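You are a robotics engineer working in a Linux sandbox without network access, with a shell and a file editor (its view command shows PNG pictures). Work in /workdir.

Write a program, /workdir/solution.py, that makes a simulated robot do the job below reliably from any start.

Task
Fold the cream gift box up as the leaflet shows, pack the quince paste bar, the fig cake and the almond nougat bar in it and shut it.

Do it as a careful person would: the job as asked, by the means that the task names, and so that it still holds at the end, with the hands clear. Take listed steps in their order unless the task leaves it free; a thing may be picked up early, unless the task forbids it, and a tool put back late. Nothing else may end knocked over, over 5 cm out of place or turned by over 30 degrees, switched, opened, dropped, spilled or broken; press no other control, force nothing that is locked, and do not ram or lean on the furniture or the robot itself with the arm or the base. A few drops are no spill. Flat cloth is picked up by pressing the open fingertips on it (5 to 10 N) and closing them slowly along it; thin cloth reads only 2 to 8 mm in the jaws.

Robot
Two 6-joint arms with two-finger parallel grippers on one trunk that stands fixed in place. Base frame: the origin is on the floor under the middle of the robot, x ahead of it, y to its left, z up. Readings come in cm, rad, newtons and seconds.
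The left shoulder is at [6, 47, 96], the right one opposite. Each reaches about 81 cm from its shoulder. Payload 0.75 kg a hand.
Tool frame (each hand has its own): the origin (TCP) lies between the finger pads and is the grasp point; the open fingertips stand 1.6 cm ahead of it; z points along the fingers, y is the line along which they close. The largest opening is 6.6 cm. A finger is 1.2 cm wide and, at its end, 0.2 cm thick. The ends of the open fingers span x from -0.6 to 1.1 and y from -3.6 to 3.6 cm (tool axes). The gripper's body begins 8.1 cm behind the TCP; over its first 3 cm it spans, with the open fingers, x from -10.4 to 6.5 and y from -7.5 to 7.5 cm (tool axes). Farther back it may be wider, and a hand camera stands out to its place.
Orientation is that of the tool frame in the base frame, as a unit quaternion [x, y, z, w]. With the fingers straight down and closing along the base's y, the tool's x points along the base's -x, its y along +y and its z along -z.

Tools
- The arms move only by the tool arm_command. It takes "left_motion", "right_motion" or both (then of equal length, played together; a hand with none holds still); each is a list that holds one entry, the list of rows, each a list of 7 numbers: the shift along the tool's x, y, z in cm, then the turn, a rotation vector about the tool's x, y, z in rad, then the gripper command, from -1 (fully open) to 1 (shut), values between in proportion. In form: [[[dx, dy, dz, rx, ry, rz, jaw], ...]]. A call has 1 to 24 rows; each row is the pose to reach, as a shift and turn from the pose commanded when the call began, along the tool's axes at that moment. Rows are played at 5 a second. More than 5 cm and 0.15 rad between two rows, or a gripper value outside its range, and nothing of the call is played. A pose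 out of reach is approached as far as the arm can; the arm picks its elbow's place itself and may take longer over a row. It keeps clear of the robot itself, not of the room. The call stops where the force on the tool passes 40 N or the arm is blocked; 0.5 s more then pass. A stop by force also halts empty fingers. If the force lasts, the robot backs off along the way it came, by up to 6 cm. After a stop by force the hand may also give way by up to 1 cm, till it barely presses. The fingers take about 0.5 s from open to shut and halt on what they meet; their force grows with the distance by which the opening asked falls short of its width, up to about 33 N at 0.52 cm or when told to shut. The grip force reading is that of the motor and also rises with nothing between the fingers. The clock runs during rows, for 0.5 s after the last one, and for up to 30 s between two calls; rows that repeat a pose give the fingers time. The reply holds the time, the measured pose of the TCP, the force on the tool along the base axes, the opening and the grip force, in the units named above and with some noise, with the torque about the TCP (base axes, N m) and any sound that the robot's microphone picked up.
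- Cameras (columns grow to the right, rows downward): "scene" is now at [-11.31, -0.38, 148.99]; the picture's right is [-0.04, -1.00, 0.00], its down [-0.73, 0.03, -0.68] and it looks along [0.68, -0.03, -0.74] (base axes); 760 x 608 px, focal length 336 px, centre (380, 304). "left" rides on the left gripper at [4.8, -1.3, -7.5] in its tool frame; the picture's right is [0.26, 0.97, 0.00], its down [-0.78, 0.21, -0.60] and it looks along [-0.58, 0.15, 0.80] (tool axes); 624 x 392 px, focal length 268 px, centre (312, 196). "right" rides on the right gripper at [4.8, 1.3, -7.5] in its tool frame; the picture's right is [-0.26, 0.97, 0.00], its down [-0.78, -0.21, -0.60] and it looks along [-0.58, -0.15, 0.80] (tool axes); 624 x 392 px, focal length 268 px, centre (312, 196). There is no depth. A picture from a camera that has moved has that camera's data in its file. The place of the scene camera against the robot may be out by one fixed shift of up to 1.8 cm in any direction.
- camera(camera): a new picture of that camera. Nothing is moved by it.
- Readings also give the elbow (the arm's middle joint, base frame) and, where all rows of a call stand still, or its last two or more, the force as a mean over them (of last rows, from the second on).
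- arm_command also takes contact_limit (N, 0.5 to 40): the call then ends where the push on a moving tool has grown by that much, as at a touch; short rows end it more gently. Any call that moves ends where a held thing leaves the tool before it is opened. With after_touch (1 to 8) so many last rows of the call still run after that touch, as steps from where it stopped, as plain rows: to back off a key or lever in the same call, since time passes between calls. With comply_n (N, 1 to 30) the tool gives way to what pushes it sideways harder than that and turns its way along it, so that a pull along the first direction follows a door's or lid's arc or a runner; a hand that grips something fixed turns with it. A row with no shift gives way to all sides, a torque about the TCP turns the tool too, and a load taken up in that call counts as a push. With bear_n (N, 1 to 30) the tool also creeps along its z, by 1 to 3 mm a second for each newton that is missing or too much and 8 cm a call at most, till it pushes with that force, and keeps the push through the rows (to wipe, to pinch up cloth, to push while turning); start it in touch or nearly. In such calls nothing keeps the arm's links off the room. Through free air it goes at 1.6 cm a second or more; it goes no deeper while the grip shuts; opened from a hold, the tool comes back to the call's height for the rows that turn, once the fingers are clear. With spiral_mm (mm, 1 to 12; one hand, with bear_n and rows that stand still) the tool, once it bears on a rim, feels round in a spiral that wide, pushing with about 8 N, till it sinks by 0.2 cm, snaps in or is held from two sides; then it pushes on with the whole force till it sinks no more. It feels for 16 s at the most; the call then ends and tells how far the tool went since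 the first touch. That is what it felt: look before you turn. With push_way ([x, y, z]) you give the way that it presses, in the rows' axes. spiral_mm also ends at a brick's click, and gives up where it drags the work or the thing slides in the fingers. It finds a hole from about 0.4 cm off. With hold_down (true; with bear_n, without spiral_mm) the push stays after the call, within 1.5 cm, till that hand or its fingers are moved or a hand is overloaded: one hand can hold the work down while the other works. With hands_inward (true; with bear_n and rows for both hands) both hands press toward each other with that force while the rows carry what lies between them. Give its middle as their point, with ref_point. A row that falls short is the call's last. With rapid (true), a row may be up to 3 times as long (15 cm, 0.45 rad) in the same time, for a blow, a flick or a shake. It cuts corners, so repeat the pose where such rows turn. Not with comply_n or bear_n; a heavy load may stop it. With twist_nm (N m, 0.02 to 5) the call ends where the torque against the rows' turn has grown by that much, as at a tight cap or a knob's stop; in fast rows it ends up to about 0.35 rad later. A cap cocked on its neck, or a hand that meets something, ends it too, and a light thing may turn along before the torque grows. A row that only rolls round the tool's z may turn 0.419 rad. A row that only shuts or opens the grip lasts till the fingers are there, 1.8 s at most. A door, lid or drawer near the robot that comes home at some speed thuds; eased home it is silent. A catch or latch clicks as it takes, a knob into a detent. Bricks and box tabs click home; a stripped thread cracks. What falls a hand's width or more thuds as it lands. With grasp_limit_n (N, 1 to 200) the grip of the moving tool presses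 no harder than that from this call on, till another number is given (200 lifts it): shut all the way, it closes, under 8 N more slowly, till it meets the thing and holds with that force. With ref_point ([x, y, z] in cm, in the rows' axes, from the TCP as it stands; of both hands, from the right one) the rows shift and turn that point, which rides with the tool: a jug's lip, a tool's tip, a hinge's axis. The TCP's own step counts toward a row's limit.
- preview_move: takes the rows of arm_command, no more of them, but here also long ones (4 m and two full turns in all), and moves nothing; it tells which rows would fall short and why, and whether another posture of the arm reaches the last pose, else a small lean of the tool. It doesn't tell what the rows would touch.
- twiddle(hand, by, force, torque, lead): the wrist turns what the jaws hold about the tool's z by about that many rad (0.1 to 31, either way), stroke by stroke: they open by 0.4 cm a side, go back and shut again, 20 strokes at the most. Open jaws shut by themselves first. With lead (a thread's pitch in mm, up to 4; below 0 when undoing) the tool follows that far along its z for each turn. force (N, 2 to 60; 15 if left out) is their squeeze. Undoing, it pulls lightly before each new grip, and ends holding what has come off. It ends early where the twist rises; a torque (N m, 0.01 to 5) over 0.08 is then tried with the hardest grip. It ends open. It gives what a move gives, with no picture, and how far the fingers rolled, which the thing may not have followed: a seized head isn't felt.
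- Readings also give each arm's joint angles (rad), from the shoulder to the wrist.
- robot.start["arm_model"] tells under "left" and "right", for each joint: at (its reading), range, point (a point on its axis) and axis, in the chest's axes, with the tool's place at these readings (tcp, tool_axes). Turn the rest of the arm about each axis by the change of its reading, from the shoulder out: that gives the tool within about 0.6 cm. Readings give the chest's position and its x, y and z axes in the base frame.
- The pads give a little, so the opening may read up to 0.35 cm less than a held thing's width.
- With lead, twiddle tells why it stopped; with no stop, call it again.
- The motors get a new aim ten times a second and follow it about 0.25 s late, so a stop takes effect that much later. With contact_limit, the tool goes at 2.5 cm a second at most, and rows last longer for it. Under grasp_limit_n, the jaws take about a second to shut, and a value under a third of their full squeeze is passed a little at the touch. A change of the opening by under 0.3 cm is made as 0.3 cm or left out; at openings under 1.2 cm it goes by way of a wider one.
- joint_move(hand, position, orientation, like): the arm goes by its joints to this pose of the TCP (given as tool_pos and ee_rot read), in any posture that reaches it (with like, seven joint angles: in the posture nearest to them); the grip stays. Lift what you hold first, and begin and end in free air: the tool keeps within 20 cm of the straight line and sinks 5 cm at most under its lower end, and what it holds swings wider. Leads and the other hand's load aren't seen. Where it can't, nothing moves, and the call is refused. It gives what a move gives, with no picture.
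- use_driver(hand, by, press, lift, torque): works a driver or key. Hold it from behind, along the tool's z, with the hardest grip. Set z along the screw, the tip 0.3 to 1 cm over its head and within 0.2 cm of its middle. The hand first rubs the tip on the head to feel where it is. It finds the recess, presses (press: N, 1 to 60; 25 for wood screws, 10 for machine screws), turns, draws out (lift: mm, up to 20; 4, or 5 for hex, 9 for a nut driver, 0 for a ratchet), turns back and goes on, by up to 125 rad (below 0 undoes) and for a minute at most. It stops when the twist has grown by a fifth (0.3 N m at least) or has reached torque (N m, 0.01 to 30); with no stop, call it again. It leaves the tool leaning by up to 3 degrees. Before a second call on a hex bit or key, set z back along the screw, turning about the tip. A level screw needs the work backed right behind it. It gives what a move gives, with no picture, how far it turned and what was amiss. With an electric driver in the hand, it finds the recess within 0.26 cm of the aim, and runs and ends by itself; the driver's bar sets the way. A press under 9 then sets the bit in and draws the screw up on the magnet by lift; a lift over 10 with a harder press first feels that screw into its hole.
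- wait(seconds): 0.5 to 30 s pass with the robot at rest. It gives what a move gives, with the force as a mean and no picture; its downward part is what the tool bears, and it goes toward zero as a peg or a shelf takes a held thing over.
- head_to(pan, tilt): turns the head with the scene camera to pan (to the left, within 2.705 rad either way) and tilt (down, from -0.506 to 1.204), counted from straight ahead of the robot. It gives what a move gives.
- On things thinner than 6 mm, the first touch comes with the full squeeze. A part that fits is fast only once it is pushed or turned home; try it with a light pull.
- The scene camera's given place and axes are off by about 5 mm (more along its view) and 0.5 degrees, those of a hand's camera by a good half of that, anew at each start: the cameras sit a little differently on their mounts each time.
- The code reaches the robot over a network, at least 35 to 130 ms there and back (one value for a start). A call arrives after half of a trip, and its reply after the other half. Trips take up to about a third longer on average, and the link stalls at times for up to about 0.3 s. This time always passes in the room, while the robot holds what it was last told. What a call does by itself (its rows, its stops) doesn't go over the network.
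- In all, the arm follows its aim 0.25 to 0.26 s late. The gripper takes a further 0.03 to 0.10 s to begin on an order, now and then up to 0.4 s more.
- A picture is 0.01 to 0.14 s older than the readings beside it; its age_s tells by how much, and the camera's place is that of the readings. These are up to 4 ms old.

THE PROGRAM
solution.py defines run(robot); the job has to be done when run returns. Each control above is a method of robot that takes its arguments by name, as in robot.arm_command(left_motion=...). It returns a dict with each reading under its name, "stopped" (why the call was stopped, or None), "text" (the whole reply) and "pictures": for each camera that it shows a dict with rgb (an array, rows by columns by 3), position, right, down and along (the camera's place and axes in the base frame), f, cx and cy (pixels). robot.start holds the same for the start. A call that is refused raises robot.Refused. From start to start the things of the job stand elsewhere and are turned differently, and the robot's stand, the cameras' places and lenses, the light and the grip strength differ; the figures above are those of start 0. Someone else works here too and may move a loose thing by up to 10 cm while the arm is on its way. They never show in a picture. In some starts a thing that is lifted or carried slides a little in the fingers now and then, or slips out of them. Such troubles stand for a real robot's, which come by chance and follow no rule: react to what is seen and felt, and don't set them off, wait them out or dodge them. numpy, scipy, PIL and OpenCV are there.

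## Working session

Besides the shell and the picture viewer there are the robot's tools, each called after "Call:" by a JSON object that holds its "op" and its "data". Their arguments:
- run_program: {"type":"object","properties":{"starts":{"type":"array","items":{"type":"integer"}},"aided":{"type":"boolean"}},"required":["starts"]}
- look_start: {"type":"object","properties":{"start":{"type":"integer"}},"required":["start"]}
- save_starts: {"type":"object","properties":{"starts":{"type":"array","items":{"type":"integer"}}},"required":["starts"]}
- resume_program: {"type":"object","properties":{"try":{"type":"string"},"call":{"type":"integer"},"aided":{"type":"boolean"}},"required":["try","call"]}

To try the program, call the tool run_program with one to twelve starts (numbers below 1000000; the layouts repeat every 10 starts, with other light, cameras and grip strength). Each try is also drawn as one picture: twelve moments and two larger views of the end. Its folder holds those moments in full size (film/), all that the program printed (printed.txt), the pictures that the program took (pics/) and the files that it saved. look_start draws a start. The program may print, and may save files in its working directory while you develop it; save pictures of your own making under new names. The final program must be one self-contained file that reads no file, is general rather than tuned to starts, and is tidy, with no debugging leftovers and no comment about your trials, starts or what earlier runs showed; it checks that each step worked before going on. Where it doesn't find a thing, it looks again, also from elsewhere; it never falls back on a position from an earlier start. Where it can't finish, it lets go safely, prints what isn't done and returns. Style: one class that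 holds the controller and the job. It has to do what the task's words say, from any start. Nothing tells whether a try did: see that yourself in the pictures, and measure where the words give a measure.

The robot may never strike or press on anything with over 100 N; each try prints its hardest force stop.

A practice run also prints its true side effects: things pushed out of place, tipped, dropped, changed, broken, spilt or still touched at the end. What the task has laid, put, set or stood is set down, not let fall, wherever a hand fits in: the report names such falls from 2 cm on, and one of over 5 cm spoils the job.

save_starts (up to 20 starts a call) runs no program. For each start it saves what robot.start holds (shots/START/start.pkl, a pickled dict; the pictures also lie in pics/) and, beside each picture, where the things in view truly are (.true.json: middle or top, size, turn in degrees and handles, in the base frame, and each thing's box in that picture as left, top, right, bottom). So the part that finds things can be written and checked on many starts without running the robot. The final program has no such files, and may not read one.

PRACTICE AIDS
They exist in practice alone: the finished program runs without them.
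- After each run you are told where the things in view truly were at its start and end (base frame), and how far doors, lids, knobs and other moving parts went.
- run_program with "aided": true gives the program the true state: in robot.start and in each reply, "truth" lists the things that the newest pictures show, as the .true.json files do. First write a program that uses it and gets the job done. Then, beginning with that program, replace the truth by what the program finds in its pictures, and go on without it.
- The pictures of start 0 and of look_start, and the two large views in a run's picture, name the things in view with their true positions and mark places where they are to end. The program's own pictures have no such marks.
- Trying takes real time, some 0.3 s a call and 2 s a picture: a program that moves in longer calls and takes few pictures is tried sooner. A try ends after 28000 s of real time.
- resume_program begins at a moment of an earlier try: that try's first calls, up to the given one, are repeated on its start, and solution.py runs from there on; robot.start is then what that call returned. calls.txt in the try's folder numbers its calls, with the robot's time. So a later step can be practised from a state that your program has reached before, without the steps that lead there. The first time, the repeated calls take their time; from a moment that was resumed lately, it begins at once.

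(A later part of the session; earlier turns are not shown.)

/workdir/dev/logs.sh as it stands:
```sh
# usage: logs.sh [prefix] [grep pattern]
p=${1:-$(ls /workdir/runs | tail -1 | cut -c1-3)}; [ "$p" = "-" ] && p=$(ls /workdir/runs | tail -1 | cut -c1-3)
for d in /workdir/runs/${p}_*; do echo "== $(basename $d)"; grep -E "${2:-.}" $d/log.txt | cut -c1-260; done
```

Call:
{"op": "run_program", "data": {"starts": [0,1,2,3,7,6], "aided": true}}

```text
start 0: the program ran to its end; ended at 815 s after 542 calls; force stops 5, the hardest at 49 N; side effects: none; picture: runs/074_start0/film.png
truly, at the start (base frame, cm): cream gift box middle [48.4, -1.8, 74.1], turned 120.0 degrees; quince paste bar middle [39.9, 30.3, 75.0], turned 85.0 degrees; cream gift box inside top [48.1, -2.0, 74.3], turned 120.0 degrees; fig cake middle [51.2, 41.6, 75.0], turned -37.0 degrees; almond nougat bar middle [66.9, -39.6, 75.0], turned 100.0 degrees; cream gift box right lid wing middle [28.3, -0.7, 74.1], turned to 0.0 degrees (shut 90.0, open 0.0); cream gift box lid middle [34.1, -10.2, 74.1], turned to -0.0 degrees (shut 90.0, open 0.0); cream gift box tuck flap middle [27.3, -14.2, 74.1], turned to -0.0 degrees (shut 90.0, open 0.0); cream gift box right inner wall middle [38.9, 14.5, 74.1], turned to 0.0 degrees (shut 90.0, open 0.0); cream gift box right wall top middle [40.3, 12.0, 74.1], turned to 0.0 degrees (shut 90.0, open 0.0); cream gift box right back ear middle [35.0, 4.8, 74.1], turned to 0.0 degrees (shut 90.0, open 0.0); cream gift box back wall middle [41.2, -6.1, 74.1], turned to -0.0 degrees (shut 90.0, open 0.0); cream gift box right outer wall middle [41.8, 9.4, 74.1], turned to 0.0 degrees (shut 90.0, open 0.0); cream gift box right front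 ear middle [49.2, 13.2, 74.1], turned to -0.0 degrees (shut 90.0, open 0.0); cream gift box left lid wing middle [39.6, -19.9, 74.1], turned to 0.0 degrees (shut 90.0, open 0.0); cream gift box left back ear middle [47.6, -16.8, 74.1], turned to 0.0 degrees (shut 90.0, open 0.0)
truly, at the end (base frame, cm): cream gift box middle [37.5, -0.4, 74.1], turned -90.0 degrees; quince paste bar middle [40.2, 46.0, 75.0], turned 49.0 degrees; cream gift box inside top [37.9, -0.4, 74.3], turned -90.0 degrees; fig cake middle [51.2, 46.1, 75.0], turned 49.0 degrees; almond nougat bar middle [55.5, -45.8, 75.0], turned 130.0 degrees; cream gift box left wall top middle [37.5, 13.0, 78.8], turned to 33.2 degrees (shut 90.0, open 0.0); cream gift box left inner wall middle [37.5, 10.6, 80.1], turned to 71.3 degrees (shut 90.0, open 0.0); cream gift box left lid wing middle [45.7, 10.6, 84.9], turned to 17.3 degrees (shut 90.0, open 0.0); cream gift box right inner wall middle [37.5, -19.4, 74.4], turned to 1.3 degrees (shut 90.0, open 0.0); cream gift box right lid wing middle [46.2, -11.6, 84.8], turned to 0.2 degrees (shut 90.0, open 0.0); cream gift box right front ear middle [33.1, -11.5, 77.3], turned to 65.1 degrees (shut 90.0, open 0.0); cream gift box right wall top middle [37.5, -16.4, 74.2], turned to 1.2 degrees (shut 90.0, open 0.0); cream gift box left front ear middle [33.2, 10.0, 77.3], turned to 78.7 degrees (shut 90.0, open 0.0); cream gift box left outer wall middle [37.5, 11.5, 76.3], turned to 53.8 degrees (shut 90.0, open 0.0); cream gift box right back ear middle [42.3, -12.3, 77.1], turned to 43.1 degrees (shut 90.0, open 0.0); cream gift box right outer wall middle [37.5, -13.4, 74.2], turned to 0.6 degrees (shut 90.0, open 0.0)
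truly, parts that move: cream gift box right lid wing turns from 90 (shut) to 0 (open) degrees: 0 at the start, 0 to 0.2 on the way, 0.2 at the end; cream gift box lid turns from 90 (shut) to 0 (open) degrees: -0 at the start, -0.6 to 16.5 on the way, 3.9 at the end; cream gift box tuck flap turns from 90 (shut) to 0 (open) degrees: -0 at the start, -0.1 to -0 on the way, 0 at the end; cream gift box right inner wall turns from 90 (shut) to 0 (open) degrees: 0 at the start, 0 to 1.3 on the way, 1.3 at the end; cream gift box right wall top turns from 90 (shut) to 0 (open) degrees: 0 at the start, -0.1 to 1.3 on the way, 1.2 at the end; cream gift box right back ear turns from 90 (shut) to 0 (open) degrees: 0 at the start, -15.4 to 154.2 on the way, 43.1 at the end; cream gift box back wall turns from 90 (shut) to 0 (open) degrees: -0 at the start, -0.2 to 82.4 on the way, 72.1 at the end; cream gift box right outer wall turns from 90 (shut) to 0 (open) degrees: 0 at the start, -0.1 to 2.8 on the way, 0.6 at the end

start 1: the program ran to its end; ended at 661 s after 441 calls; force stops 0; side effects: none; picture: runs/074_start1/film.png
truly, at the start (base frame, cm): cream gift box middle [47.6, -7.7, 74.1], turned 72.0 degrees; quince paste bar middle [32.7, 29.9, 75.0], turned -76.0 degrees; cream gift box inside top [47.2, -7.6, 74.3], turned 72.0 degrees; fig cake middle [44.8, 33.4, 75.0], turned -57.0 degrees; almond nougat bar middle [34.9, -42.9, 75.0], turned -22.0 degrees; cream gift box right lid wing middle [35.0, 8.0, 74.1], turned to 0.0 degrees (shut 90.0, open 0.0); cream gift box right back ear middle [43.5, 6.8, 74.1], turned to 0.0 degrees (shut 90.0, open 0.0); cream gift box left lid wing middle [28.2, -13.2, 74.1], turned to 0.0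 degrees (shut 90.0, open 0.0); cream gift box left back ear middle [35.9, -17.1, 74.1], turned to 0.0 degrees (shut 90.0, open 0.0); cream gift box lid middle [31.7, -2.6, 74.1], turned to -0.0 degrees (shut 90.0, open 0.0); cream gift box right inner wall middle [53.3, 10.4, 74.1], turned to 0.0 degrees (shut 90.0, open 0.0); cream gift box back wall middle [39.6, -5.1, 74.1], turned to -0.0 degrees (shut 90.0, open 0.0); cream gift box right wall top middle [52.4, 7.6, 74.1], turned to 0.0 degrees (shut 90.0, open 0.0); cream gift box left outer wall middle [43.6, -20.1, 74.1], turned to -0.0 degrees (shut 90.0, open 0.0); cream gift box right outer wall middle [51.5, 4.7, 74.1], turned to -0.0 degrees (shut 90.0, open 0.0); cream gift box left wall top middle [42.7, -22.9, 74.1], turned to 0.0 degrees (shut 90.0, open 0.0)
truly, at the end (base frame, cm): cream gift box middle [37.3, -0.3, 74.1], turned -90.0 degrees; quince paste bar middle [33.7, 45.8, 75.0], turned -130.0 degrees; cream gift box inside top [37.7, -0.3, 74.3], turned -90.0 degrees; fig cake middle [45.0, 45.9, 75.0], turned -130.0 degrees; almond nougat bar middle [34.6, -46.0, 75.0], turned -51.0 degrees; cream gift box left lid wing middle [42.2, 10.7, 85.1], turned to 16.2 degrees (shut 90.0, open 0.0); cream gift box right lid wing middle [42.6, -11.5, 85.2], turned to 0.1 degrees (shut 90.0, open 0.0); cream gift box right inner wall middle [37.2, -18.6, 76.1], turned to -0.1 degrees (shut 90.0, open 0.0); cream gift box left wall top middle [37.4, 9.7, 79.5], turned to 80.2 degrees (shut 90.0, open 0.0); cream gift box right front ear middle [33.7, -11.4, 76.7], turned to 63.4 degrees (shut 90.0, open 0.0); cream gift box right wall top middle [37.2, -16.2, 74.4], turned to 35.4 degrees (shut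 90.0, open 0.0); cream gift box left outer wall middle [37.4, 10.0, 76.8], turned to 89.6 degrees (shut 90.0, open 0.0); cream gift box left front ear middle [34.2, 9.7, 76.7], turned to 89.5 degrees (shut 90.0, open 0.0); cream gift box left inner wall middle [37.4, 9.3, 77.0], turned to 98.9 degrees (shut 90.0, open 0.0); cream gift box right outer wall middle [37.2, -13.3, 74.2], turned to 0.0 degrees (shut 90.0, open 0.0); cream gift box right back ear middle [40.6, -11.0, 76.7], turned to 73.7 degrees (shut 90.0, open 0.0)
truly, parts that move: cream gift box right lid wing turns from 90 (shut) to 0 (open) degrees: 0 at the start, 0 to 0.1 on the way, 0.1 at the end; cream gift box right back ear turns from 90 (shut) to 0 (open) degrees: 0 at the start, -15.4 to 155.4 on the way, 73.7 at the end; cream gift box left lid wing turns from 90 (shut) to 0 (open) degrees: 0 at the start, 0 to 37.3 on the way, 16.2 at the end; cream gift box left back ear turns from 90 (shut) to 0 (open) degrees: 0 at the start, -4.9 to 152.8 on the way, 89.5 at the end; cream gift box lid turns from 90 (shut) to 0 (open) degrees: -0 at the start, -0 to 16.7 on the way, 3.6 at the end; cream gift box right inner wall turns from 90 (shut) to 0 (open) degrees: 0 at the start, -0.9 to 10.4 on the way, -0.1 at the end; cream gift box back wall turns from 90 (shut) to 0 (open) degrees: -0 at the start, -0 to 91.4 on the way, 90 at the end; cream gift box right wall top turns from 90 (shut) to 0 (open) degrees: 0 at the start, 0 to 70.1 on the way, 35.4 at the end

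start 2: the program ran to its end; ended at 650 s after 452 calls; force stops 0; side effects: none; picture: runs/074_start2/film.png
truly, at the start (base frame, cm): cream gift box middle [36.6, -7.9, 74.1], turned -44.0 degrees; quince paste bar middle [27.1, 31.3, 75.0], turned 73.0 degrees; cream gift box inside top [36.8, -7.6, 74.3], turned -44.0 degrees; fig cake middle [53.3, 30.1, 75.0], turned 14.0 degrees; almond nougat bar middle [26.2, -26.9, 75.0], turned -43.0 degrees; cream gift box front wall middle [30.7, -13.9, 74.1], turned to 0.0 degrees (shut 90.0, open 0.0); cream gift box left back ear middle [33.4, 6.8, 74.1], turned to 0.0 degrees (shut 90.0, open 0.0); cream gift box left lid wing middle [40.3, 11.9, 74.1], turned to 0.0 degrees (shut 90.0, open 0.0); cream gift box left inner wall middle [23.0, 5.3, 74.1], turned to 0.0 degrees (shut 90.0, open 0.0); cream gift box right front ear middle [39.8, -22.5, 74.1], turned to -0.0 degrees (shut 90.0, open 0.0); cream gift box left wall top middle [25.1, 3.3, 74.1], turned to 0.0 degrees (shut 90.0, open 0.0); cream gift box left outer wall middle [27.2, 1.2, 74.1], turned to -0.0 degrees (shut 90.0, open 0.0); cream gift box left front ear middle [21.8, -5.1, 74.1], turned to -0.0 degrees (shut 90.0, open 0.0); cream gift box right outer wall middle [45.9, -16.9, 74.1], turned to -0.0 degrees (shut 90.0, open 0.0); cream gift box back wall middle [42.4, -1.8, 74.1], turned to -0.0 degrees (shut 90.0, open 0.0); cream gift box right wall top middle [48.0, -19.0, 74.1], turned to 0.0 degrees (shut 90.0, open 0.0)
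truly, at the end (base frame, cm): cream gift box middle [37.3, 0.2, 74.2], turned -89.0 degrees; quince paste bar middle [33.5, 46.4, 75.0], turned 50.0 degrees; cream gift box inside top [37.7, 0.2, 74.3], turned -89.0 degrees; fig cake middle [51.2, 46.8, 75.0], turned 50.0 degrees; almond nougat bar middle [33.9, -45.7, 75.0], turned -50.0 degrees; cream gift box left lid wing middle [42.7, 11.4, 85.2], turned to 14.1 degrees (shut 90.0, open 0.0); cream gift box right lid wing middle [43.6, -10.8, 85.2], turned to 0.2 degrees (shut 90.0, open 0.0); cream gift box right inner wall middle [37.8, -18.1, 76.0], turned to -0.3 degrees (shut 90.0, open 0.0); cream gift box left wall top middle [37.1, 10.2, 79.5], turned to 80.6 degrees (shut 90.0, open 0.0); cream gift box right front ear middle [34.2, -10.8, 76.7], turned to 68.6 degrees (shut 90.0, open 0.0); cream gift box right wall top middle [37.7, -15.7, 74.4], turned to 34.9 degrees (shut 90.0, open 0.0); cream gift box left outer wall middle [37.1, 10.5, 76.8], turned to 89.5 degrees (shut 90.0, open 0.0); cream gift box left front ear middle [33.9, 10.1, 76.7], turned to 89.5 degrees (shut 90.0, open 0.0); cream gift box right back ear middle [41.2, -10.9, 76.7], turned to 60.9 degrees (shut 90.0, open 0.0); cream gift box left inner wall middle [37.1, 9.8, 77.0], turned to 98.5 degrees (shut 90.0, open 0.0); cream gift box right outer wall middle [37.7, -12.8, 74.2], turned to -0.0 degrees (shut 90.0, open 0.0)
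truly, parts that move: cream gift box front wall turns from 90 (shut) to 0 (open) degrees: 0 at the start, 0 to 137.4 on the way, 89.8 at the end; cream gift box left back ear turns from 90 (shut) to 0 (open) degrees: 0 at the start, -7.6 to 155.9 on the way, 89.5 at the end; cream gift box left lid wing turns from 90 (shut) to 0 (open) degrees: 0 at the start, 0 to 38.1 on the way, 14.1 at the end; cream gift box left inner wall turns from 90 (shut) to 0 (open) degrees: 0 at the start, 0 to 111.2 on the way, 98.5 at the end; cream gift box right front ear turns from 90 (shut) to 0 (open) degrees: -0 at the start, -2.1 to 157.9 on the way, 68.6 at the end; cream gift box left wall top turns from 90 (shut) to 0 (open) degrees: 0 at the start, 0 to 98.1 on the way, 80.6 at the end; cream gift box left outer wall turns from 90 (shut) to 0 (open) degrees: -0 at the start, -0 to 90.5 on the way, 89.5 at the end; cream gift box left front ear turns from 90 (shut) to 0 (open) degrees: -0 at the start, -2.6 to 154.2 on the way, 89.5 at the end

start 3: the program ran to its end; ended at 726 s after 522 calls; force stops 0; side effects: none; picture: runs/074_start3/film.png
truly, at the start (base frame, cm): cream gift box middle [30.9, 16.6, 74.1], turned -117.0 degrees; quince paste bar middle [55.2, 33.1, 75.0], turned -3.0 degrees; cream gift box inside top [31.3, 16.5, 74.3], turned -117.0 degrees; fig cake middle [33.7, 40.4, 75.0], turned 36.0 degrees; almond nougat bar middle [23.1, -28.1, 75.0], turned 67.0 degrees; cream gift box right back ear middle [32.6, 1.7, 74.1], turned to 0.0 degrees (shut 90.0, open 0.0); cream gift box right wall top middle [23.7, 2.4, 74.1], turned to 0.0 degrees (shut 90.0, open 0.0); cream gift box right outer wall middle [25.0,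 5.0, 74.1], turned to -0.0 degrees (shut 90.0, open 0.0); cream gift box right inner wall middle [22.4, -0.2, 74.1], turned to 0.0 degrees (shut 90.0, open 0.0); cream gift box right lid wing middle [40.9, -0.9, 74.1], turned to 0.0 degrees (shut 90.0, open 0.0); cream gift box back wall middle [38.4, 12.8, 74.1], turned to -0.0 degrees (shut 90.0, open 0.0); cream gift box left inner wall middle [39.4, 33.5, 74.1], turned to 0.0 degrees (shut 90.0, open 0.0); cream gift box left wall top middle [38.1, 30.9, 74.1], turned to 0.0 degrees (shut 90.0, open 0.0); cream gift box lid middle [45.8, 9.1, 74.1], turned to -0.0 degrees (shut 90.0, open 0.0); cream gift box left outer wall middle [36.8, 28.2, 74.1], turned to -0.0 degrees (shut 90.0, open 0.0); cream gift box left front ear middle [29.2, 31.5, 74.1], turned to -0.0 degrees (shut 90.0, open 0.0)
truly, at the end (base frame, cm): cream gift box middle [36.4, -0.2, 74.2], turned -89.0 degrees; quince paste bar middle [55.3, 45.7, 75.0], turned 51.0 degrees; cream gift box inside top [36.8, -0.1, 74.3], turned -89.0 degrees; fig cake middle [33.5, 46.1, 75.0], turned 50.0 degrees; almond nougat bar middle [33.3, -45.7, 75.0], turned -50.0 degrees; cream gift box right lid wing middle [42.2, -11.2, 85.2], turned to 0.0 degrees (shut 90.0, open 0.0); cream gift box left lid wing middle [41.4, 11.0, 85.2], turned to 16.6 degrees (shut 90.0, open 0.0); cream gift box right inner wall middle [36.7, -18.4, 76.1], turned to 0.2 degrees (shut 90.0, open 0.0); cream gift box left wall top middle [36.3, 9.9, 79.5], turned to 79.8 degrees (shut 90.0, open 0.0); cream gift box right front ear middle [33.1, -11.4, 76.7], turned to 61.9 degrees (shut 90.0, open 0.0); cream gift box right wall top middle [36.6, -16.1, 74.4], turned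 to 35.9 degrees (shut 90.0, open 0.0); cream gift box left outer wall middle [36.3, 10.2, 76.8], turned to 89.6 degrees (shut 90.0, open 0.0); cream gift box right back ear middle [40.1, -11.3, 76.7], turned to 62.2 degrees (shut 90.0, open 0.0); cream gift box left front ear middle [33.1, 9.8, 76.7], turned to 89.5 degrees (shut 90.0, open 0.0); cream gift box left inner wall middle [36.3, 9.5, 77.0], turned to 99.3 degrees (shut 90.0, open 0.0); cream gift box right outer wall middle [36.6, -13.2, 74.2], turned to -0.0 degrees (shut 90.0, open 0.0)
truly, parts that move: cream gift box right back ear turns from 90 (shut) to 0 (open) degrees: 0 at the start, -14.3 to 157.1 on the way, 62.2 at the end; cream gift box right wall top turns from 90 (shut) to 0 (open) degrees: 0 at the start, 0 to 71.5 on the way, 35.9 at the end; cream gift box right outer wall turns from 90 (shut) to 0 (open) degrees: -0 at the start, -1.8 to 6.6 on the way, -0 at the end; cream gift box right inner wall turns from 90 (shut) to 0 (open) degrees: 0 at the start, -0.8 to 11.6 on the way, 0.2 at the end; cream gift box right lid wing turns from 90 (shut) to 0 (open) degrees: 0 at the start, 0 to 0 on the way, 0 at the end; cream gift box back wall turns from 90 (shut) to 0 (open) degrees: -0 at the start, -0 to 91.4 on the way, 89.4 at the end; cream gift box left inner wall turns from 90 (shut) to 0 (open) degrees: 0 at the start, 0 to 111 on the way, 99.3 at the end; cream gift box left wall top turns from 90 (shut) to 0 (open) degrees: 0 at the start, -0.1 to 99.4 on the way, 79.8 at the end

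start 7: the program ran to its end; ended at 606 s after 418 calls; force stops 0; side effects: none; picture: runs/074_start7/film.png
truly, at the start (base frame, cm): cream gift box middle [37.3, -10.1, 74.1], turned -60.0 degrees; quince paste bar middle [36.7, 33.9, 75.0], turned -105.0 degrees; cream gift box inside top [37.6, -9.9, 74.3], turned -60.0 degrees; fig cake middle [46.9, 31.6, 75.0], turned 27.0 degrees; almond nougat bar middle [30.0, -37.5, 75.0], turned -171.0 degrees; cream gift box left inner wall middle [27.8, 6.3, 74.1], turned to 0.0 degrees (shut 90.0, open 0.0); cream gift box left wall top middle [29.3, 3.8, 74.1], turned to 0.0 degrees (shut 90.0, open 0.0); cream gift box left back ear middle [38.2, 4.9, 74.1], turned to 0.0 degrees (shut 90.0, open 0.0); cream gift box front wall middle [30.1, -14.3, 74.1], turned to 0.0 degrees (shut 90.0, open 0.0); cream gift box left outer wall middle [30.8, 1.2, 74.1], turned to -0.0 degrees (shut 90.0, open 0.0); cream gift box right front ear middle [36.4, -25.0, 74.1], turned to -0.0 degrees (shut 90.0, open 0.0); cream gift box left lid wing middle [46.2, 8.0, 74.1], turned to 0.0 degrees (shut 90.0, open 0.0); cream gift box right outer wall middle [43.8, -21.3, 74.1], turned to -0.0 degrees (shut 90.0, open 0.0); cream gift box left front ear middle [23.9, -3.4, 74.1], turned to -0.0 degrees (shut 90.0, open 0.0); cream gift box right wall top middle [45.3, -23.9, 74.1], turned to 0.0 degrees (shut 90.0, open 0.0); cream gift box back wall middle [44.6, -5.8, 74.1], turned to -0.0 degrees (shut 90.0, open 0.0)
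truly, at the end (base frame, cm): cream gift box middle [37.7, 0.1, 74.1], turned -89.0 degrees; quince paste bar middle [36.1, 46.7, 75.0], turned -129.0 degrees; cream gift box inside top [38.1, 0.1, 74.3], turned -89.0 degrees; fig cake middle [47.0, 46.9, 75.0], turned 51.0 degrees; almond nougat bar middle [35.4, -45.8, 75.0], turned 131.0 degrees; cream gift box left lid wing middle [42.5, 11.2, 85.2], turned to 15.5 degrees (shut 90.0, open 0.0); cream gift box right lid wing middle [43.4, -10.9, 85.2], turned to 0.1 degrees (shut 90.0, open 0.0); cream gift box right inner wall middle [38.0, -18.1, 76.2], turned to 0.2 degrees (shut 90.0, open 0.0); cream gift box left wall top middle [37.5, 10.1, 79.5], turned to 80.3 degrees (shut 90.0, open 0.0); cream gift box right front ear middle [34.3, -11.2, 76.7], turned to 61.1 degrees (shut 90.0, open 0.0); cream gift box right wall top middle [37.9, -15.8, 74.4], turned to 38.4 degrees (shut 90.0, open 0.0); cream gift box left outer wall middle [37.5, 10.4, 76.8], turned to 89.6 degrees (shut 90.0, open 0.0); cream gift box left front ear middle [34.3, 10.0, 76.7], turned to 89.5 degrees (shut 90.0, open 0.0); cream gift box left inner wall middle [37.5, 9.7, 77.0], turned to 98.8 degrees (shut 90.0, open 0.0); cream gift box right back ear middle [41.2, -10.7, 76.7], turned to 70.6 degrees (shut 90.0, open 0.0); cream gift box right outer wall middle [37.9, -12.9, 74.2], turned to 0.0 degrees (shut 90.0, open 0.0)
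truly, parts that move: cream gift box left inner wall turns from 90 (shut) to 0 (open) degrees: 0 at the start, 0 to 111.1 on the way, 98.8 at the end; cream gift box left wall top turns from 90 (shut) to 0 (open) degrees: 0 at the start, 0 to 99.5 on the way, 80.3 at the end; cream gift box left back ear turns from 90 (shut) to 0 (open) degrees: 0 at the start, -5.1 to 153.8 on the way, 89.5 at the end; cream gift box front wall turns from 90 (shut) to 0 (open) degrees: 0 at the start, 0 to 137.6 on the way, 90.3 at the end; cream gift box left outer wall turns from 90 (shut) to 0 (open) degrees: -0 at the start, -0 to 90.6 on the way, 89.6 at the end; cream gift box right front ear turns from 90 (shut) to 0 (open) degrees: -0 at the start, -2.5 to 151.3 on the way, 61.1 at the end; cream gift box left lid wing turns from 90 (shut) to 0 (open) degrees: 0 at the start, 0 to 37.6 on the way, 15.5 at the end; cream gift box right outer wall turns from 90 (shut) to 0 (open) degrees: -0 at the start, -0.1 to 6.3 on the way, 0 at the end

start 6: the program ran to its end; ended at 724 s after 493 calls; force stops 2, the hardest at 48 N; side effects: none; picture: runs/074_start6/film.png
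truly, at the start (base frame, cm): cream gift box middle [31.7, 9.9, 74.1], turned -87.0 degrees; quince paste bar middle [37.3, 34.9, 75.0], turned -173.0 degrees; cream gift box inside top [32.1, 9.9, 74.3], turned -87.0 degrees; fig cake middle [52.8, 33.3, 75.0], turned 13.0 degrees; almond nougat bar middle [44.0, -31.8, 75.0], turned -18.0 degrees; cream gift box right wall top middle [32.4, -6.1, 74.1], turned to 0.0 degrees (shut 90.0, open 0.0); cream gift box right front ear middle [24.0, -3.0, 74.1], turned to -0.0 degrees (shut 90.0, open 0.0); cream gift box right outer wall middle [32.3, -3.1, 74.1], turned to -0.0 degrees (shut 90.0, open 0.0); cream gift box right inner wall middle [32.6, -9.0, 74.1], turned to 0.0 degrees (shut 90.0, open 0.0); cream gift box right back ear middle [40.5, -2.2, 74.1], turned to 0.0 degrees (shut 90.0, open 0.0); cream gift box front wall middle [23.3, 9.5, 74.1], turned to 0.0 degrees (shut 90.0, open 0.0); cream gift box left lid wing middle [47.9, 21.8, 74.1], turned to 0.0 degrees (shut 90.0, open 0.0); cream gift box left back ear middle [39.3, 22.8, 74.1], turned to 0.0 degrees (shut 90.0, open 0.0); cream gift box back wall middle [40.1, 10.3, 74.1], turned to -0.0 degrees (shut 90.0, open 0.0); cream gift box right lid wing middle [49.0, -0.4, 74.1], turned to 0.0 degrees (shut 90.0, open 0.0); cream gift box left inner wall middle [30.8, 28.8, 74.1], turned to 0.0 degrees (shut 90.0, open 0.0)
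truly, at the end (base frame, cm): cream gift box middle [37.1, 1.7, 74.1], turned -90.0 degrees; quince paste bar middle [37.0, 46.0, 75.0], turned -131.0 degrees; cream gift box inside top [37.5, 1.7, 74.3], turned -90.0 degrees; fig cake middle [52.9, 45.8, 75.0], turned 49.0 degrees; almond nougat bar middle [43.6, -46.0, 75.0], turned -51.0 degrees; cream gift box left wall top middle [37.1, 15.1, 78.8], turned to 34.2 degrees (shut 90.0, open 0.0); cream gift box left inner wall middle [37.1, 12.7, 80.0], turned to 72.3 degrees (shut 90.0, open 0.0); cream gift box left lid wing middle [45.0, 12.7, 85.0], turned to 15.6 degrees (shut 90.0, open 0.0); cream gift box left front ear middle [32.9, 12.1, 77.3], turned to 79.4 degrees (shut 90.0, open 0.0); cream gift box left outer wall middle [37.1, 13.6, 76.3], turned to 53.7 degrees (shut 90.0, open 0.0); cream gift box right inner wall middle [37.1, -17.3, 74.4], turned to 1.3 degrees (shut 90.0, open 0.0); cream gift box right lid wing middle [45.4, -9.5, 84.9], turned to 0.3 degrees (shut 90.0, open 0.0); cream gift box left back ear middle [41.2, 12.1, 77.2], turned to 79.2 degrees (shut 90.0, open 0.0); cream gift box right wall top middle [37.1, -14.3, 74.2], turned to 1.2 degrees (shut 90.0, open 0.0); cream gift box right front ear middle [32.8, -9.1, 77.3], turned to 73.2 degrees (shut 90.0, open 0.0); cream gift box right back ear middle [41.9, -10.2, 77.0], turned to 42.6 degrees (shut 90.0, open 0.0)
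truly, parts that move: cream gift box right wall top turns from 90 (shut) to 0 (open) degrees: 0 at the start, 0 to 1.3 on the way, 1.2 at the end; cream gift box right front ear turns from 90 (shut) to 0 (open) degrees: -0 at the start, -2.4 to 152.3 on the way, 73.2 at the end; cream gift box right outer wall turns from 90 (shut) to 0 (open) degrees: -0 at the start, -0 to 3.5 on the way, 0.7 at the end; cream gift box right inner wall turns from 90 (shut) to 0 (open) degrees: 0 at the start, 0 to 1.3 on the way, 1.3 at the end; cream gift box right back ear turns from 90 (shut) to 0 (open) degrees: 0 at the start, -16.4 to 154.5 on the way, 42.6 at the end; cream gift box front wall turns from 90 (shut) to 0 (open) degrees: 0 at the start, 0 to 137.6 on the way, 71 at the end; cream gift box left lid wing turns from 90 (shut) to 0 (open) degrees: 0 at the start, 0 to 35.3 on the way, 15.6 at the end; cream gift box left back ear turns from 90 (shut) to 0 (open) degrees: 0 at the start, -5.5 to 155.4 on the way, 79.2 at the end
```

```bash
cd /workdir; sh dev/logs.sh - 'PRINT|FAILED|Failure|MOVED|END|MARK|TEXT' | cut -c1-170
```

```text
== 074_start0
#15 16s MARK surveyed
#76 108s MARK cleared
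#123 197s MARK laying_out_work
#156 252s MARK raising_front_wall
#172 272s MARK folding_front_wall
#217 335s MARK folding_back_wall
#242 377s MARK folding_left_ears
#267 419s MARK folding_right_ears
#293 457s MARK raising_left_side
#363 554s MARK latching_left_side_failed
   #420 TEXT ['stopped in row 7 (left hand): the force on the tool passed its limit at 40 N (the readings are from after the stop); the commanded pose is now the measured
   #426 TEXT ['stopped in row 8 (left hand): the force on the tool passed its limit at 40 N (the readings are from after the stop); the commanded pose is now the measured
#446 671s MARK latching_left_side_failed+
   #477 TEXT ['stopped in row 12 (left hand): the force on the tool passed its limit at 40 N (the readings are from after the stop); the commanded pose is now the measure
   #479 TEXT ['stopped in row 14 (left hand): the force on the tool passed its limit at 44 N (the readings are from after the stop); the commanded pose is now the measure
   #480 TEXT ['stopped in row 4 (left hand): the force on the tool passed its limit at 49 N (the readings are from after the stop); the commanded pose is now the measured
#515 774s MARK latching_left_side_failed++
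   #535 TEXT ['stopped in row 8 (left hand): the held thing left the tool; the commanded pose is now the measured one']
#535 805s PRINT latching the left side: an arm was stopped on its way
#542 815s MARK latching_left_side_failed+++
#542 815s FAILED  File "solution.py", line 1513, in fold_up
    raise Failure(f"{goal} did not work")
<run_path>.Failure: latching the left side did not work
== 074_start1
#15 16s MARK surveyed
#61 86s MARK cleared
#107 174s MARK laying_out_work
#140 229s MARK raising_front_wall
#156 249s MARK folding_front_wall
#201 314s MARK folding_back_wall
#226 356s MARK folding_left_ears
#251 399s MARK folding_right_ears
#277 438s MARK raising_left_side
   #318 TEXT ['heard: click, click']
#329 510s MARK latching_left_side
#357 549s MARK raising_right_side_failed
#385 586s MARK raising_right_side_failed+
#413 624s MARK raising_right_side_failed++
#441 661s MARK raising_right_side_failed+++
#441 661s FAILED  line 1512, in fold_up
    raise Failure(f"{goal} did not work")
<run_path>.Failure: raising the right side did not work
== 074_start2
#15 16s MARK surveyed
   #39 TEXT ['stopped in row 12 (left hand): the held thing left the tool; the commanded pose is now the measured one']
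#75 108s MARK cleared
#105 156s MARK laying_out_work
#138 211s MARK raising_front_wall
#154 230s MARK folding_front_wall
   #187 TEXT ["left hand out of reach, approached as far as the arm can: row 4 (row 4: the arm would meet the robot's body; short by 0.5 cm and 0.0 rad)"]
#187 282s PRINT folding the back wall: the left hand was stopped
#194 291s MARK folding_back_wall
#231 346s MARK folding_left_ears
#256 388s MARK folding_right_ears
#282 426s MARK raising_left_side
   #329 TEXT ['heard: click, click']
#340 505s MARK latching_left_side
#368 542s MARK raising_right_side_failed
#396 578s MARK raising_right_side_failed+
#424 614s MARK raising_right_side_failed++
#452 650s MARK raising_right_side_failed+++
#452 650s FAILED  line 1512, in fold_up
    raise Failure(f"{goal} did not work")
<run_path>.Failure: raising the right side did not work
== 074_start3
#15 16s MARK surveyed
#66 84s MARK cleared
#96 133s MARK laying_out_work
#129 187s MARK raising_front_wall
#145 206s MARK folding_front_wall
#190 268s MARK folding_back_wall
#227 323s MARK folding_left_ears
#252 364s MARK folding_right_ears
#278 402s MARK raising_left_side
#348 499s MARK latching_left_side_failed
   #399 TEXT ['heard: click, click']
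#410 578s MARK latching_left_side
#438 616s MARK raising_right_side_failed
#466 652s MARK raising_right_side_failed+
#494 689s MARK raising_right_side_failed++
#522 726s MARK raising_right_side_failed+++
#522 726s FAILED  line 1512, in fold_up
    raise Failure(f"{goal} did not work")
<run_path>.Failure: raising the right side did not work
== 074_start6
#15 16s MARK surveyed
#61 82s MARK cleared
#84 116s MARK laying_out_work
#117 171s MARK raising_front_wall
#133 190s MARK folding_front_wall
#178 255s MARK folding_back_wall
#203 297s MARK folding_left_ears
#228 340s MARK folding_right_ears
#254 380s MARK raising_left_side
#324 480s MARK latching_left_side_failed
   #348 TEXT ['stopped in row 6 (left hand): the force on the tool passed its limit at 48 N (the readings are from after the stop); the commanded pose is now the measured
#348 514s PRINT latching the left side: the left hand was stopped
#355 524s MARK latching_left_side_failed+
   #382 TEXT ['stopped in row 9 (left hand): the force on the tool passed its limit at 40 N (the readings are from after the stop); the commanded pose is now the measured
#424 624s MARK latching_left_side_failed++
#493 724s MARK latching_left_side_failed+++
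#493 724s FAILED  File "solution.py", line 1513, in fold_up
    raise Failure(f"{goal} did not work")
<run_path>.Failure: latching the left side did not work
== 074_start7
#15 16s MARK surveyed
#61 83s MARK cleared
#84 118s MARK laying_out_work
#117 174s MARK raising_front_wall
#133 193s MARK folding_front_wall
#178 258s MARK folding_back_wall
#203 300s MARK folding_left_ears
#228 343s MARK folding_right_ears
#254 382s MARK raising_left_side
   #295 TEXT ['heard: click, click']
#306 454s MARK latching_left_side
#334 493s MARK raising_right_side_failed
#362 530s MARK raising_right_side_failed+
#390 568s MARK raising_right_side_failed++
#418 606s MARK raising_right_side_failed+++
#418 606s FAILED  line 1512, in fold_up
    raise Failure(f"{goal} did not work")
<run_path>.Failure: raising the right side did not work
```

```bash
cd /workdir && awk '/MARK folding_right_ears/{p=1} p' runs/074_start7/log.txt | head -42 | cut -c1-210; echo; awk '/MARK raising_left_side/{p=1} p' runs/074_start6/log.txt | head -32 | cut -c1-210
```

```text
#228 343s MARK folding_right_ears
#233 351s    pinched 0.18 front:74 box [35.9, -0.6, 74.6] -87.0 tilt 4 F [-1  0  0] [-6  3 -6]
#240 362s    under Louter:0 Ltop:0 Linner:0 front:69 box [37.3, 0.2, 76.1] -89.0 tilt 10 F [-2 -4  4] [-4  2 -4]
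#242 364s    down Louter:5 Ltop:3 Linner:2 front:82 box [37.3, -0.1, 74.2] -90.0 F [-1 -3  2] [ 0  0 11]
#244 368s    up Louter:89 Ltop:7 Linner:6 Lfe:89 Lbe:89 front:82 back:~64 box [37.3, -0.1, 74.1] -90.0 F [-4 -4  3] [ 2 -1 11]
#254 382s    INSPECT at [37.1 -0.1] err [-0.41 -0.4 ] -0.6 front:73/? back:65/? Louter:42/41
#254 382s MARK raising_left_side
#259 390s    pinched 0.18 front:74 box [37.4, 0.3, 74.5] -89.0 tilt 4 F [2 3 0] [-6  4 -6]
#262 393s    held front:91 back:67 box [37.6, 0.3, 74.1] -89.0 F [ 3  2 -1] [-3  2 13]
#267 403s    upright [-11.69  -1.33   5.23] Louter:90 Ltop:5 Linner:3 front:91 back:~66 box [37.6, 0.3, 74.1] -89.0 F [-5 -5  3] [-1  1  9]
#270 406s    level [-10.32  -1.59   4.37] Louter:90 Ltop:56 Linner:12 front:91 back:~66 box [37.6, 0.2, 74.1] -89.0 F [ 0  0 12] [-1  0 10]
#273 409s    let go front:81 back:68 Louter:90 Ltop:56 box [37.5, 0.0, 74.1] -89.0 F [ 0 -1 10] [-1  0 -6]
#279 418s    touch front:~77 back:~66 Rfe:77 Rbe:79 box [37.5, 0.0, 74.1] -89.0 F [ 1  0 10] [ 3 -4 15]
#281 420s    pressed front:~84 back:~82 Rfe:77 Rbe:76 box [37.5, 0.0, 74.1] -89.0 F [ 0 -1  6] [ 6 -8 20]
#283 424s    top [-9.76 -1.55  2.98] Louter:91 Ltop:99 Linner:21 front:~84 back:~86 box [37.5, 0.0, 74.1] -89.0 F [-4 -3 27] [ 4 -6 19]
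#285 427s    turned [-10.57  -1.77   4.54] Louter:90 Ltop:100 Linner:27 front:~81 back:~88 box [37.5, 0.1, 74.1] -89.0 F [-3 -1  7] [ 2 -4 17]
#287 430s    astride Louter:90 Ltop:99 Linner:59 front:~81 back:~86 box [37.5, 0.1, 74.1] -89.0 F [0 0 4] [ 2 -6 16]
#290 434s    squeezed 0.90 Louter:90 Ltop:69 Linner:111 front:~81 back:~86 box [37.7, 0.5, 74.1] -89.0 F [5 4 0] [ 1 -4 15]
#293 438s    gripped 0.90 [-10.31  -1.45   2.4 ] Louter:90 Ltop:71 Linner:109 front:~80 back:~86 box [37.7, 0.5, 74.4] -89.0 tilt 2 F [ 7  4 -5] [ 1 -2 16]
   #295 TEXT ['heard: click, click']
#296 443s    slid 0.92 [-10.37  -1.65   1.64] Louter:90 Ltop:80 Linner:100 front:~88 back:~87 box [37.6, 0.6, 74.1] -88.0 F [3 0 9] [ 4 -6 16]
#299 446s    released Louter:90 Ltop:80 Linner:99 front:~87 back:~85 box [37.7, 0.6, 74.3] -89.0 tilt 1 F [ 0  0 -5] [ 3 -5 16]
#306 454s    INSPECT at [37.3  0.2] err [-0.38 -0.4 ] -0.2 front:93/? Rfe:82/60 back:91/? Rbe:80/70 Louter:88/90
#306 454s MARK latching_left_side
#311 462s    pinched 0.18 front:90 box [37.5, 0.8, 74.3] -88.0 tilt 1 F [-6 -4  2] [ 2 -3  0]
#318 473s    under Router:1 Rtop:1 Rinner:0 front:90 box [37.9, 0.6, 76.7] -89.0 tilt 5 F [ 4  4 -4] [ 2 -4  5]
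#320 475s    down Router:4 Rtop:5 Rinner:4 front:90 box [37.9, 0.2, 74.2] -89.0 F [-4 -3 19] [ 2 -3  3]
#324 479s    up Router:? Rtop:? Rinner:? Rfe:60 Rbe:70 front:90 back:90 box [37.9, 0.2, 74.2] -89.0 F [-3 -2 18] [ 4 -5  3]
#334 493s    INSPECT at [37.3  0.1] err [-0.42 -0.24] -1.2 front:88/? Rfe:82/60 back:88/? Rbe:80/70 Router:12/0
#334 493s MARK raising_right_side_failed
#339 500s    pinched 0.18 front:90 box [37.6, 0.3, 74.3] -89.0 tilt 1 F [-2 -2  3] [-3  3 -1]
#346 510s    under Router:6 Rtop:51 Rinner:6 front:89 box [38.2, 0.6, 76.5] -89.0 tilt 5 F [ 2  3 -4] [ 4 -3  5]
#348 512s    down Router:6 Rtop:72 Rinner:10 front:90 box [38.2, 0.2, 74.1] -89.0 F [-3 -1 16] [ 2 -4  4]
#352 516s    up Router:? Rtop:? Rinner:? Rfe:61 Rbe:71 front:90 back:90 box [38.2, 0.2, 74.2] -89.0 F [-6 -2 17] [ 4 -3  2]
#362 530s    INSPECT at [37.4 -0.1] err [-0.43 -0.16] -0.8 front:88/? Rfe:82/61 back:88/? Rbe:80/71 Router:18/0
#362 530s MARK raising_right_side_failed+
#367 537s    pinched 0.18 front:90 box [37.7, 0.1, 74.2] -89.0 tilt 1 F [-1  0  5] [-4  5 -1]
#374 548s    under Router:6 Rtop:58 Rinner:5 front:90 box [38.1, 0.4, 76.6] -89.0 tilt 5 F [ 3  3 -4] [ 4 -4  3]
#376 550s    down Router:6 Rtop:72 Rinner:9 front:90 box [38.2, 0.4, 74.1] -88.0 F [-7 -3 18] [ 3 -3  3]
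#380 554s    up Router:? Rtop:? Rinner:? Rfe:61 Rbe:71 front:90 back:~85 box [38.2, 0.4, 74.2] -88.0 F [-3  0 20] [ 4 -5  3]
#390 568s    INSPECT at [37.3 -0.1] err [-0.38 -0.19] -0.6 front:88/? Rfe:82/61 back:88/? Rbe:80/71 Router:15/0
#390 568s MARK raising_right_side_failed++

#254 380s MARK raising_left_side
#259 388s    pinched 0.19 front:74 box [37.0, -0.4, 74.6] -91.0 tilt 4 F [ 1  2 -1] [-7  4 -4]
#262 391s    held front:91 back:68 box [36.9, -0.1, 74.1] -90.0 F [1 2 0] [ 5 -4 12]
#267 401s    upright [-12.    -1.58   5.37] Louter:87 Ltop:2 Linner:1 front:92 back:~66 box [36.9, -0.1, 74.1] -90.0 F [-4 -4  3] [ 2 -2 13]
#270 404s    level [-11.3   -1.32   4.2 ] Louter:92 Ltop:12 Linner:1 front:91 back:~65 box [37.0, -0.3, 74.1] -91.0 F [-11  -9  19] [ 2  0 13]
#273 407s    let go front:71 back:68 Louter:55 Ltop:1 box [38.1, -4.7, 74.1] -85.0 F [-2 -3  3] [ 0  0 -5]
#279 416s    touch front:71 back:68 Rfe:78 Rbe:78 box [38.1, -4.7, 74.1] -85.0 F [-1 -1  2] [ 0 -1  3]
#281 418s    pressed front:70 back:69 Rfe:62 Rbe:75 box [38.1, -4.9, 74.1] -85.0 F [-1 -2  2] [ 0 -2  4]
#283 422s    top [-10.74  -2.49   1.88] Louter:49 Ltop:1 Linner:1 front:70 back:69 box [38.0, -5.1, 74.1] -84.0 F [-15  -8  31] [ 3 -4  4]
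#285 425s    turned [-11.49  -2.05   3.67] Louter:67 Ltop:2 Linner:2 front:70 back:69 box [37.8, -7.6, 74.1] -80.0 F [-7 -4  2] [ 1 -3  3]
#287 428s    astride Louter:34 Ltop:58 Linner:18 front:70 back:69 box [37.9, -8.4, 74.1] -82.0 F [-1  0  5] [ 1 -2  2]
#290 431s    squeezed 0.00 Louter:34 Ltop:56 Linner:15 front:70 back:69 box [37.9, -8.4, 74.1] -82.0 F [ 7  3 -1] [ 1 -2  1]
#293 435s    gripped 0.00 [-10.45  -1.43   2.41] Louter:42 Ltop:29 Linner:6 front:70 back:69 box [37.9, -8.3, 74.1] -82.0 F [ 7  3 -4] [0 0 2]
#296 440s    slid 0.00 [-11.43  -2.     0.72] Louter:32 Ltop:32 Linner:7 front:68 back:69 box [37.5, -8.4, 74.1] -84.0 F [0 1 4] [ 3 -5  3]
#299 443s    gripped 0.00 [-10.94  -1.58   2.19] Louter:38 Ltop:29 Linner:6 front:68 back:69 box [37.5, -8.4, 74.1] -84.0 F [ 0  0 -5] [ 3 -4  3]
#302 448s    slid 0.00 [-11.79  -1.99   0.22] Louter:27 Ltop:35 Linner:8 front:68 back:69 box [37.2, -8.6, 74.1] -86.0 F [2 1 8] [ 4 -4  4]
#305 452s    gripped 0.00 [-10.87  -1.51   2.19] Louter:38 Ltop:28 Linner:6 front:68 back:69 box [37.2, -8.6, 74.1] -86.0 F [ 0  1 -4] [ 3 -3  3]
#308 458s    slid 0.00 [-11.75  -2.27   0.28] Louter:29 Ltop:32 Linner:7 front:68 back:69 box [36.9, -8.9, 74.1] -87.0 F [-3  0 12] [ 4 -5  3]
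#311 462s    gripped 0.00 [-10.82  -1.66   2.28] Louter:38 Ltop:28 Linner:6 front:68 back:69 box [36.9, -8.8, 74.1] -87.0 F [ 3  3 -5] [ 1 -2  2]
#314 467s    slid 0.00 [-11.55  -2.23   0.3 ] Louter:29 Ltop:30 Linner:7 front:67 back:66 box [36.2, -9.3, 74.1] -90.0 F [ 0  0 17] [ 2 -5  3]
#317 471s    released Louter:45 Ltop:29 Linner:6 front:67 back:66 box [36.2, -10.0, 74.1] -90.0 F [ 0  0 -5] [ 2 -3  3]
#324 480s    INSPECT at [ 36.6 -10.1] err [ 0.45 -0.1 ] 0.6 front:67/67 back:65/66 Rbe:78/68 Louter:24/? Linner:65/6
#324 480s MARK latching_left_side_failed
#329 488s    pinched 0.19 front:72 box [36.6, -10.1, 74.8] -89.0 tilt 5 F [-2 -2  0] [-4  5 -5]
#336 496s    INSPECT at [37.6 -0.4] err [ 0.12 -0.24] 0.9 front:74/? back:64/? Lfe:89/79 Rbe:78/68 Louter:24/45 Ltop:38/29 Linner:65/6
#341 503s    pinched 0.19 front:73 box [37.5, -0.2, 74.6] -91.0 tilt 4 F [-3 -3  0] [-6  4 -6]
#344 506s    held front:91 back:66 box [37.1, -0.1, 74.1] -90.0 F [-2 -2  0] [ 2 -3 11]
   #348 TEXT ['stopped in row 6 (left hand): the force on the tool passed its limit at 48 N (the readings are from after the stop); the commanded pose is now the measured one']
#348 514s PRINT latching the left side: the left hand was stopped
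#355 524s    INSPECT at [37.8 -0.4] err [ 0.15 -0.32] 0.5 front:74/? back:65/? Lbe:89/79 Lfe:89/79 Louter:40/45 Ltop:38/29 Linner:65/6
#355 524s MARK latching_left_side_failed+
#360 532s    pinched 0.19 front:73 box [37.4, -0.2, 74.6] -88.0 tilt 4 F [ 2  3 -1] [-6  5 -6]
```

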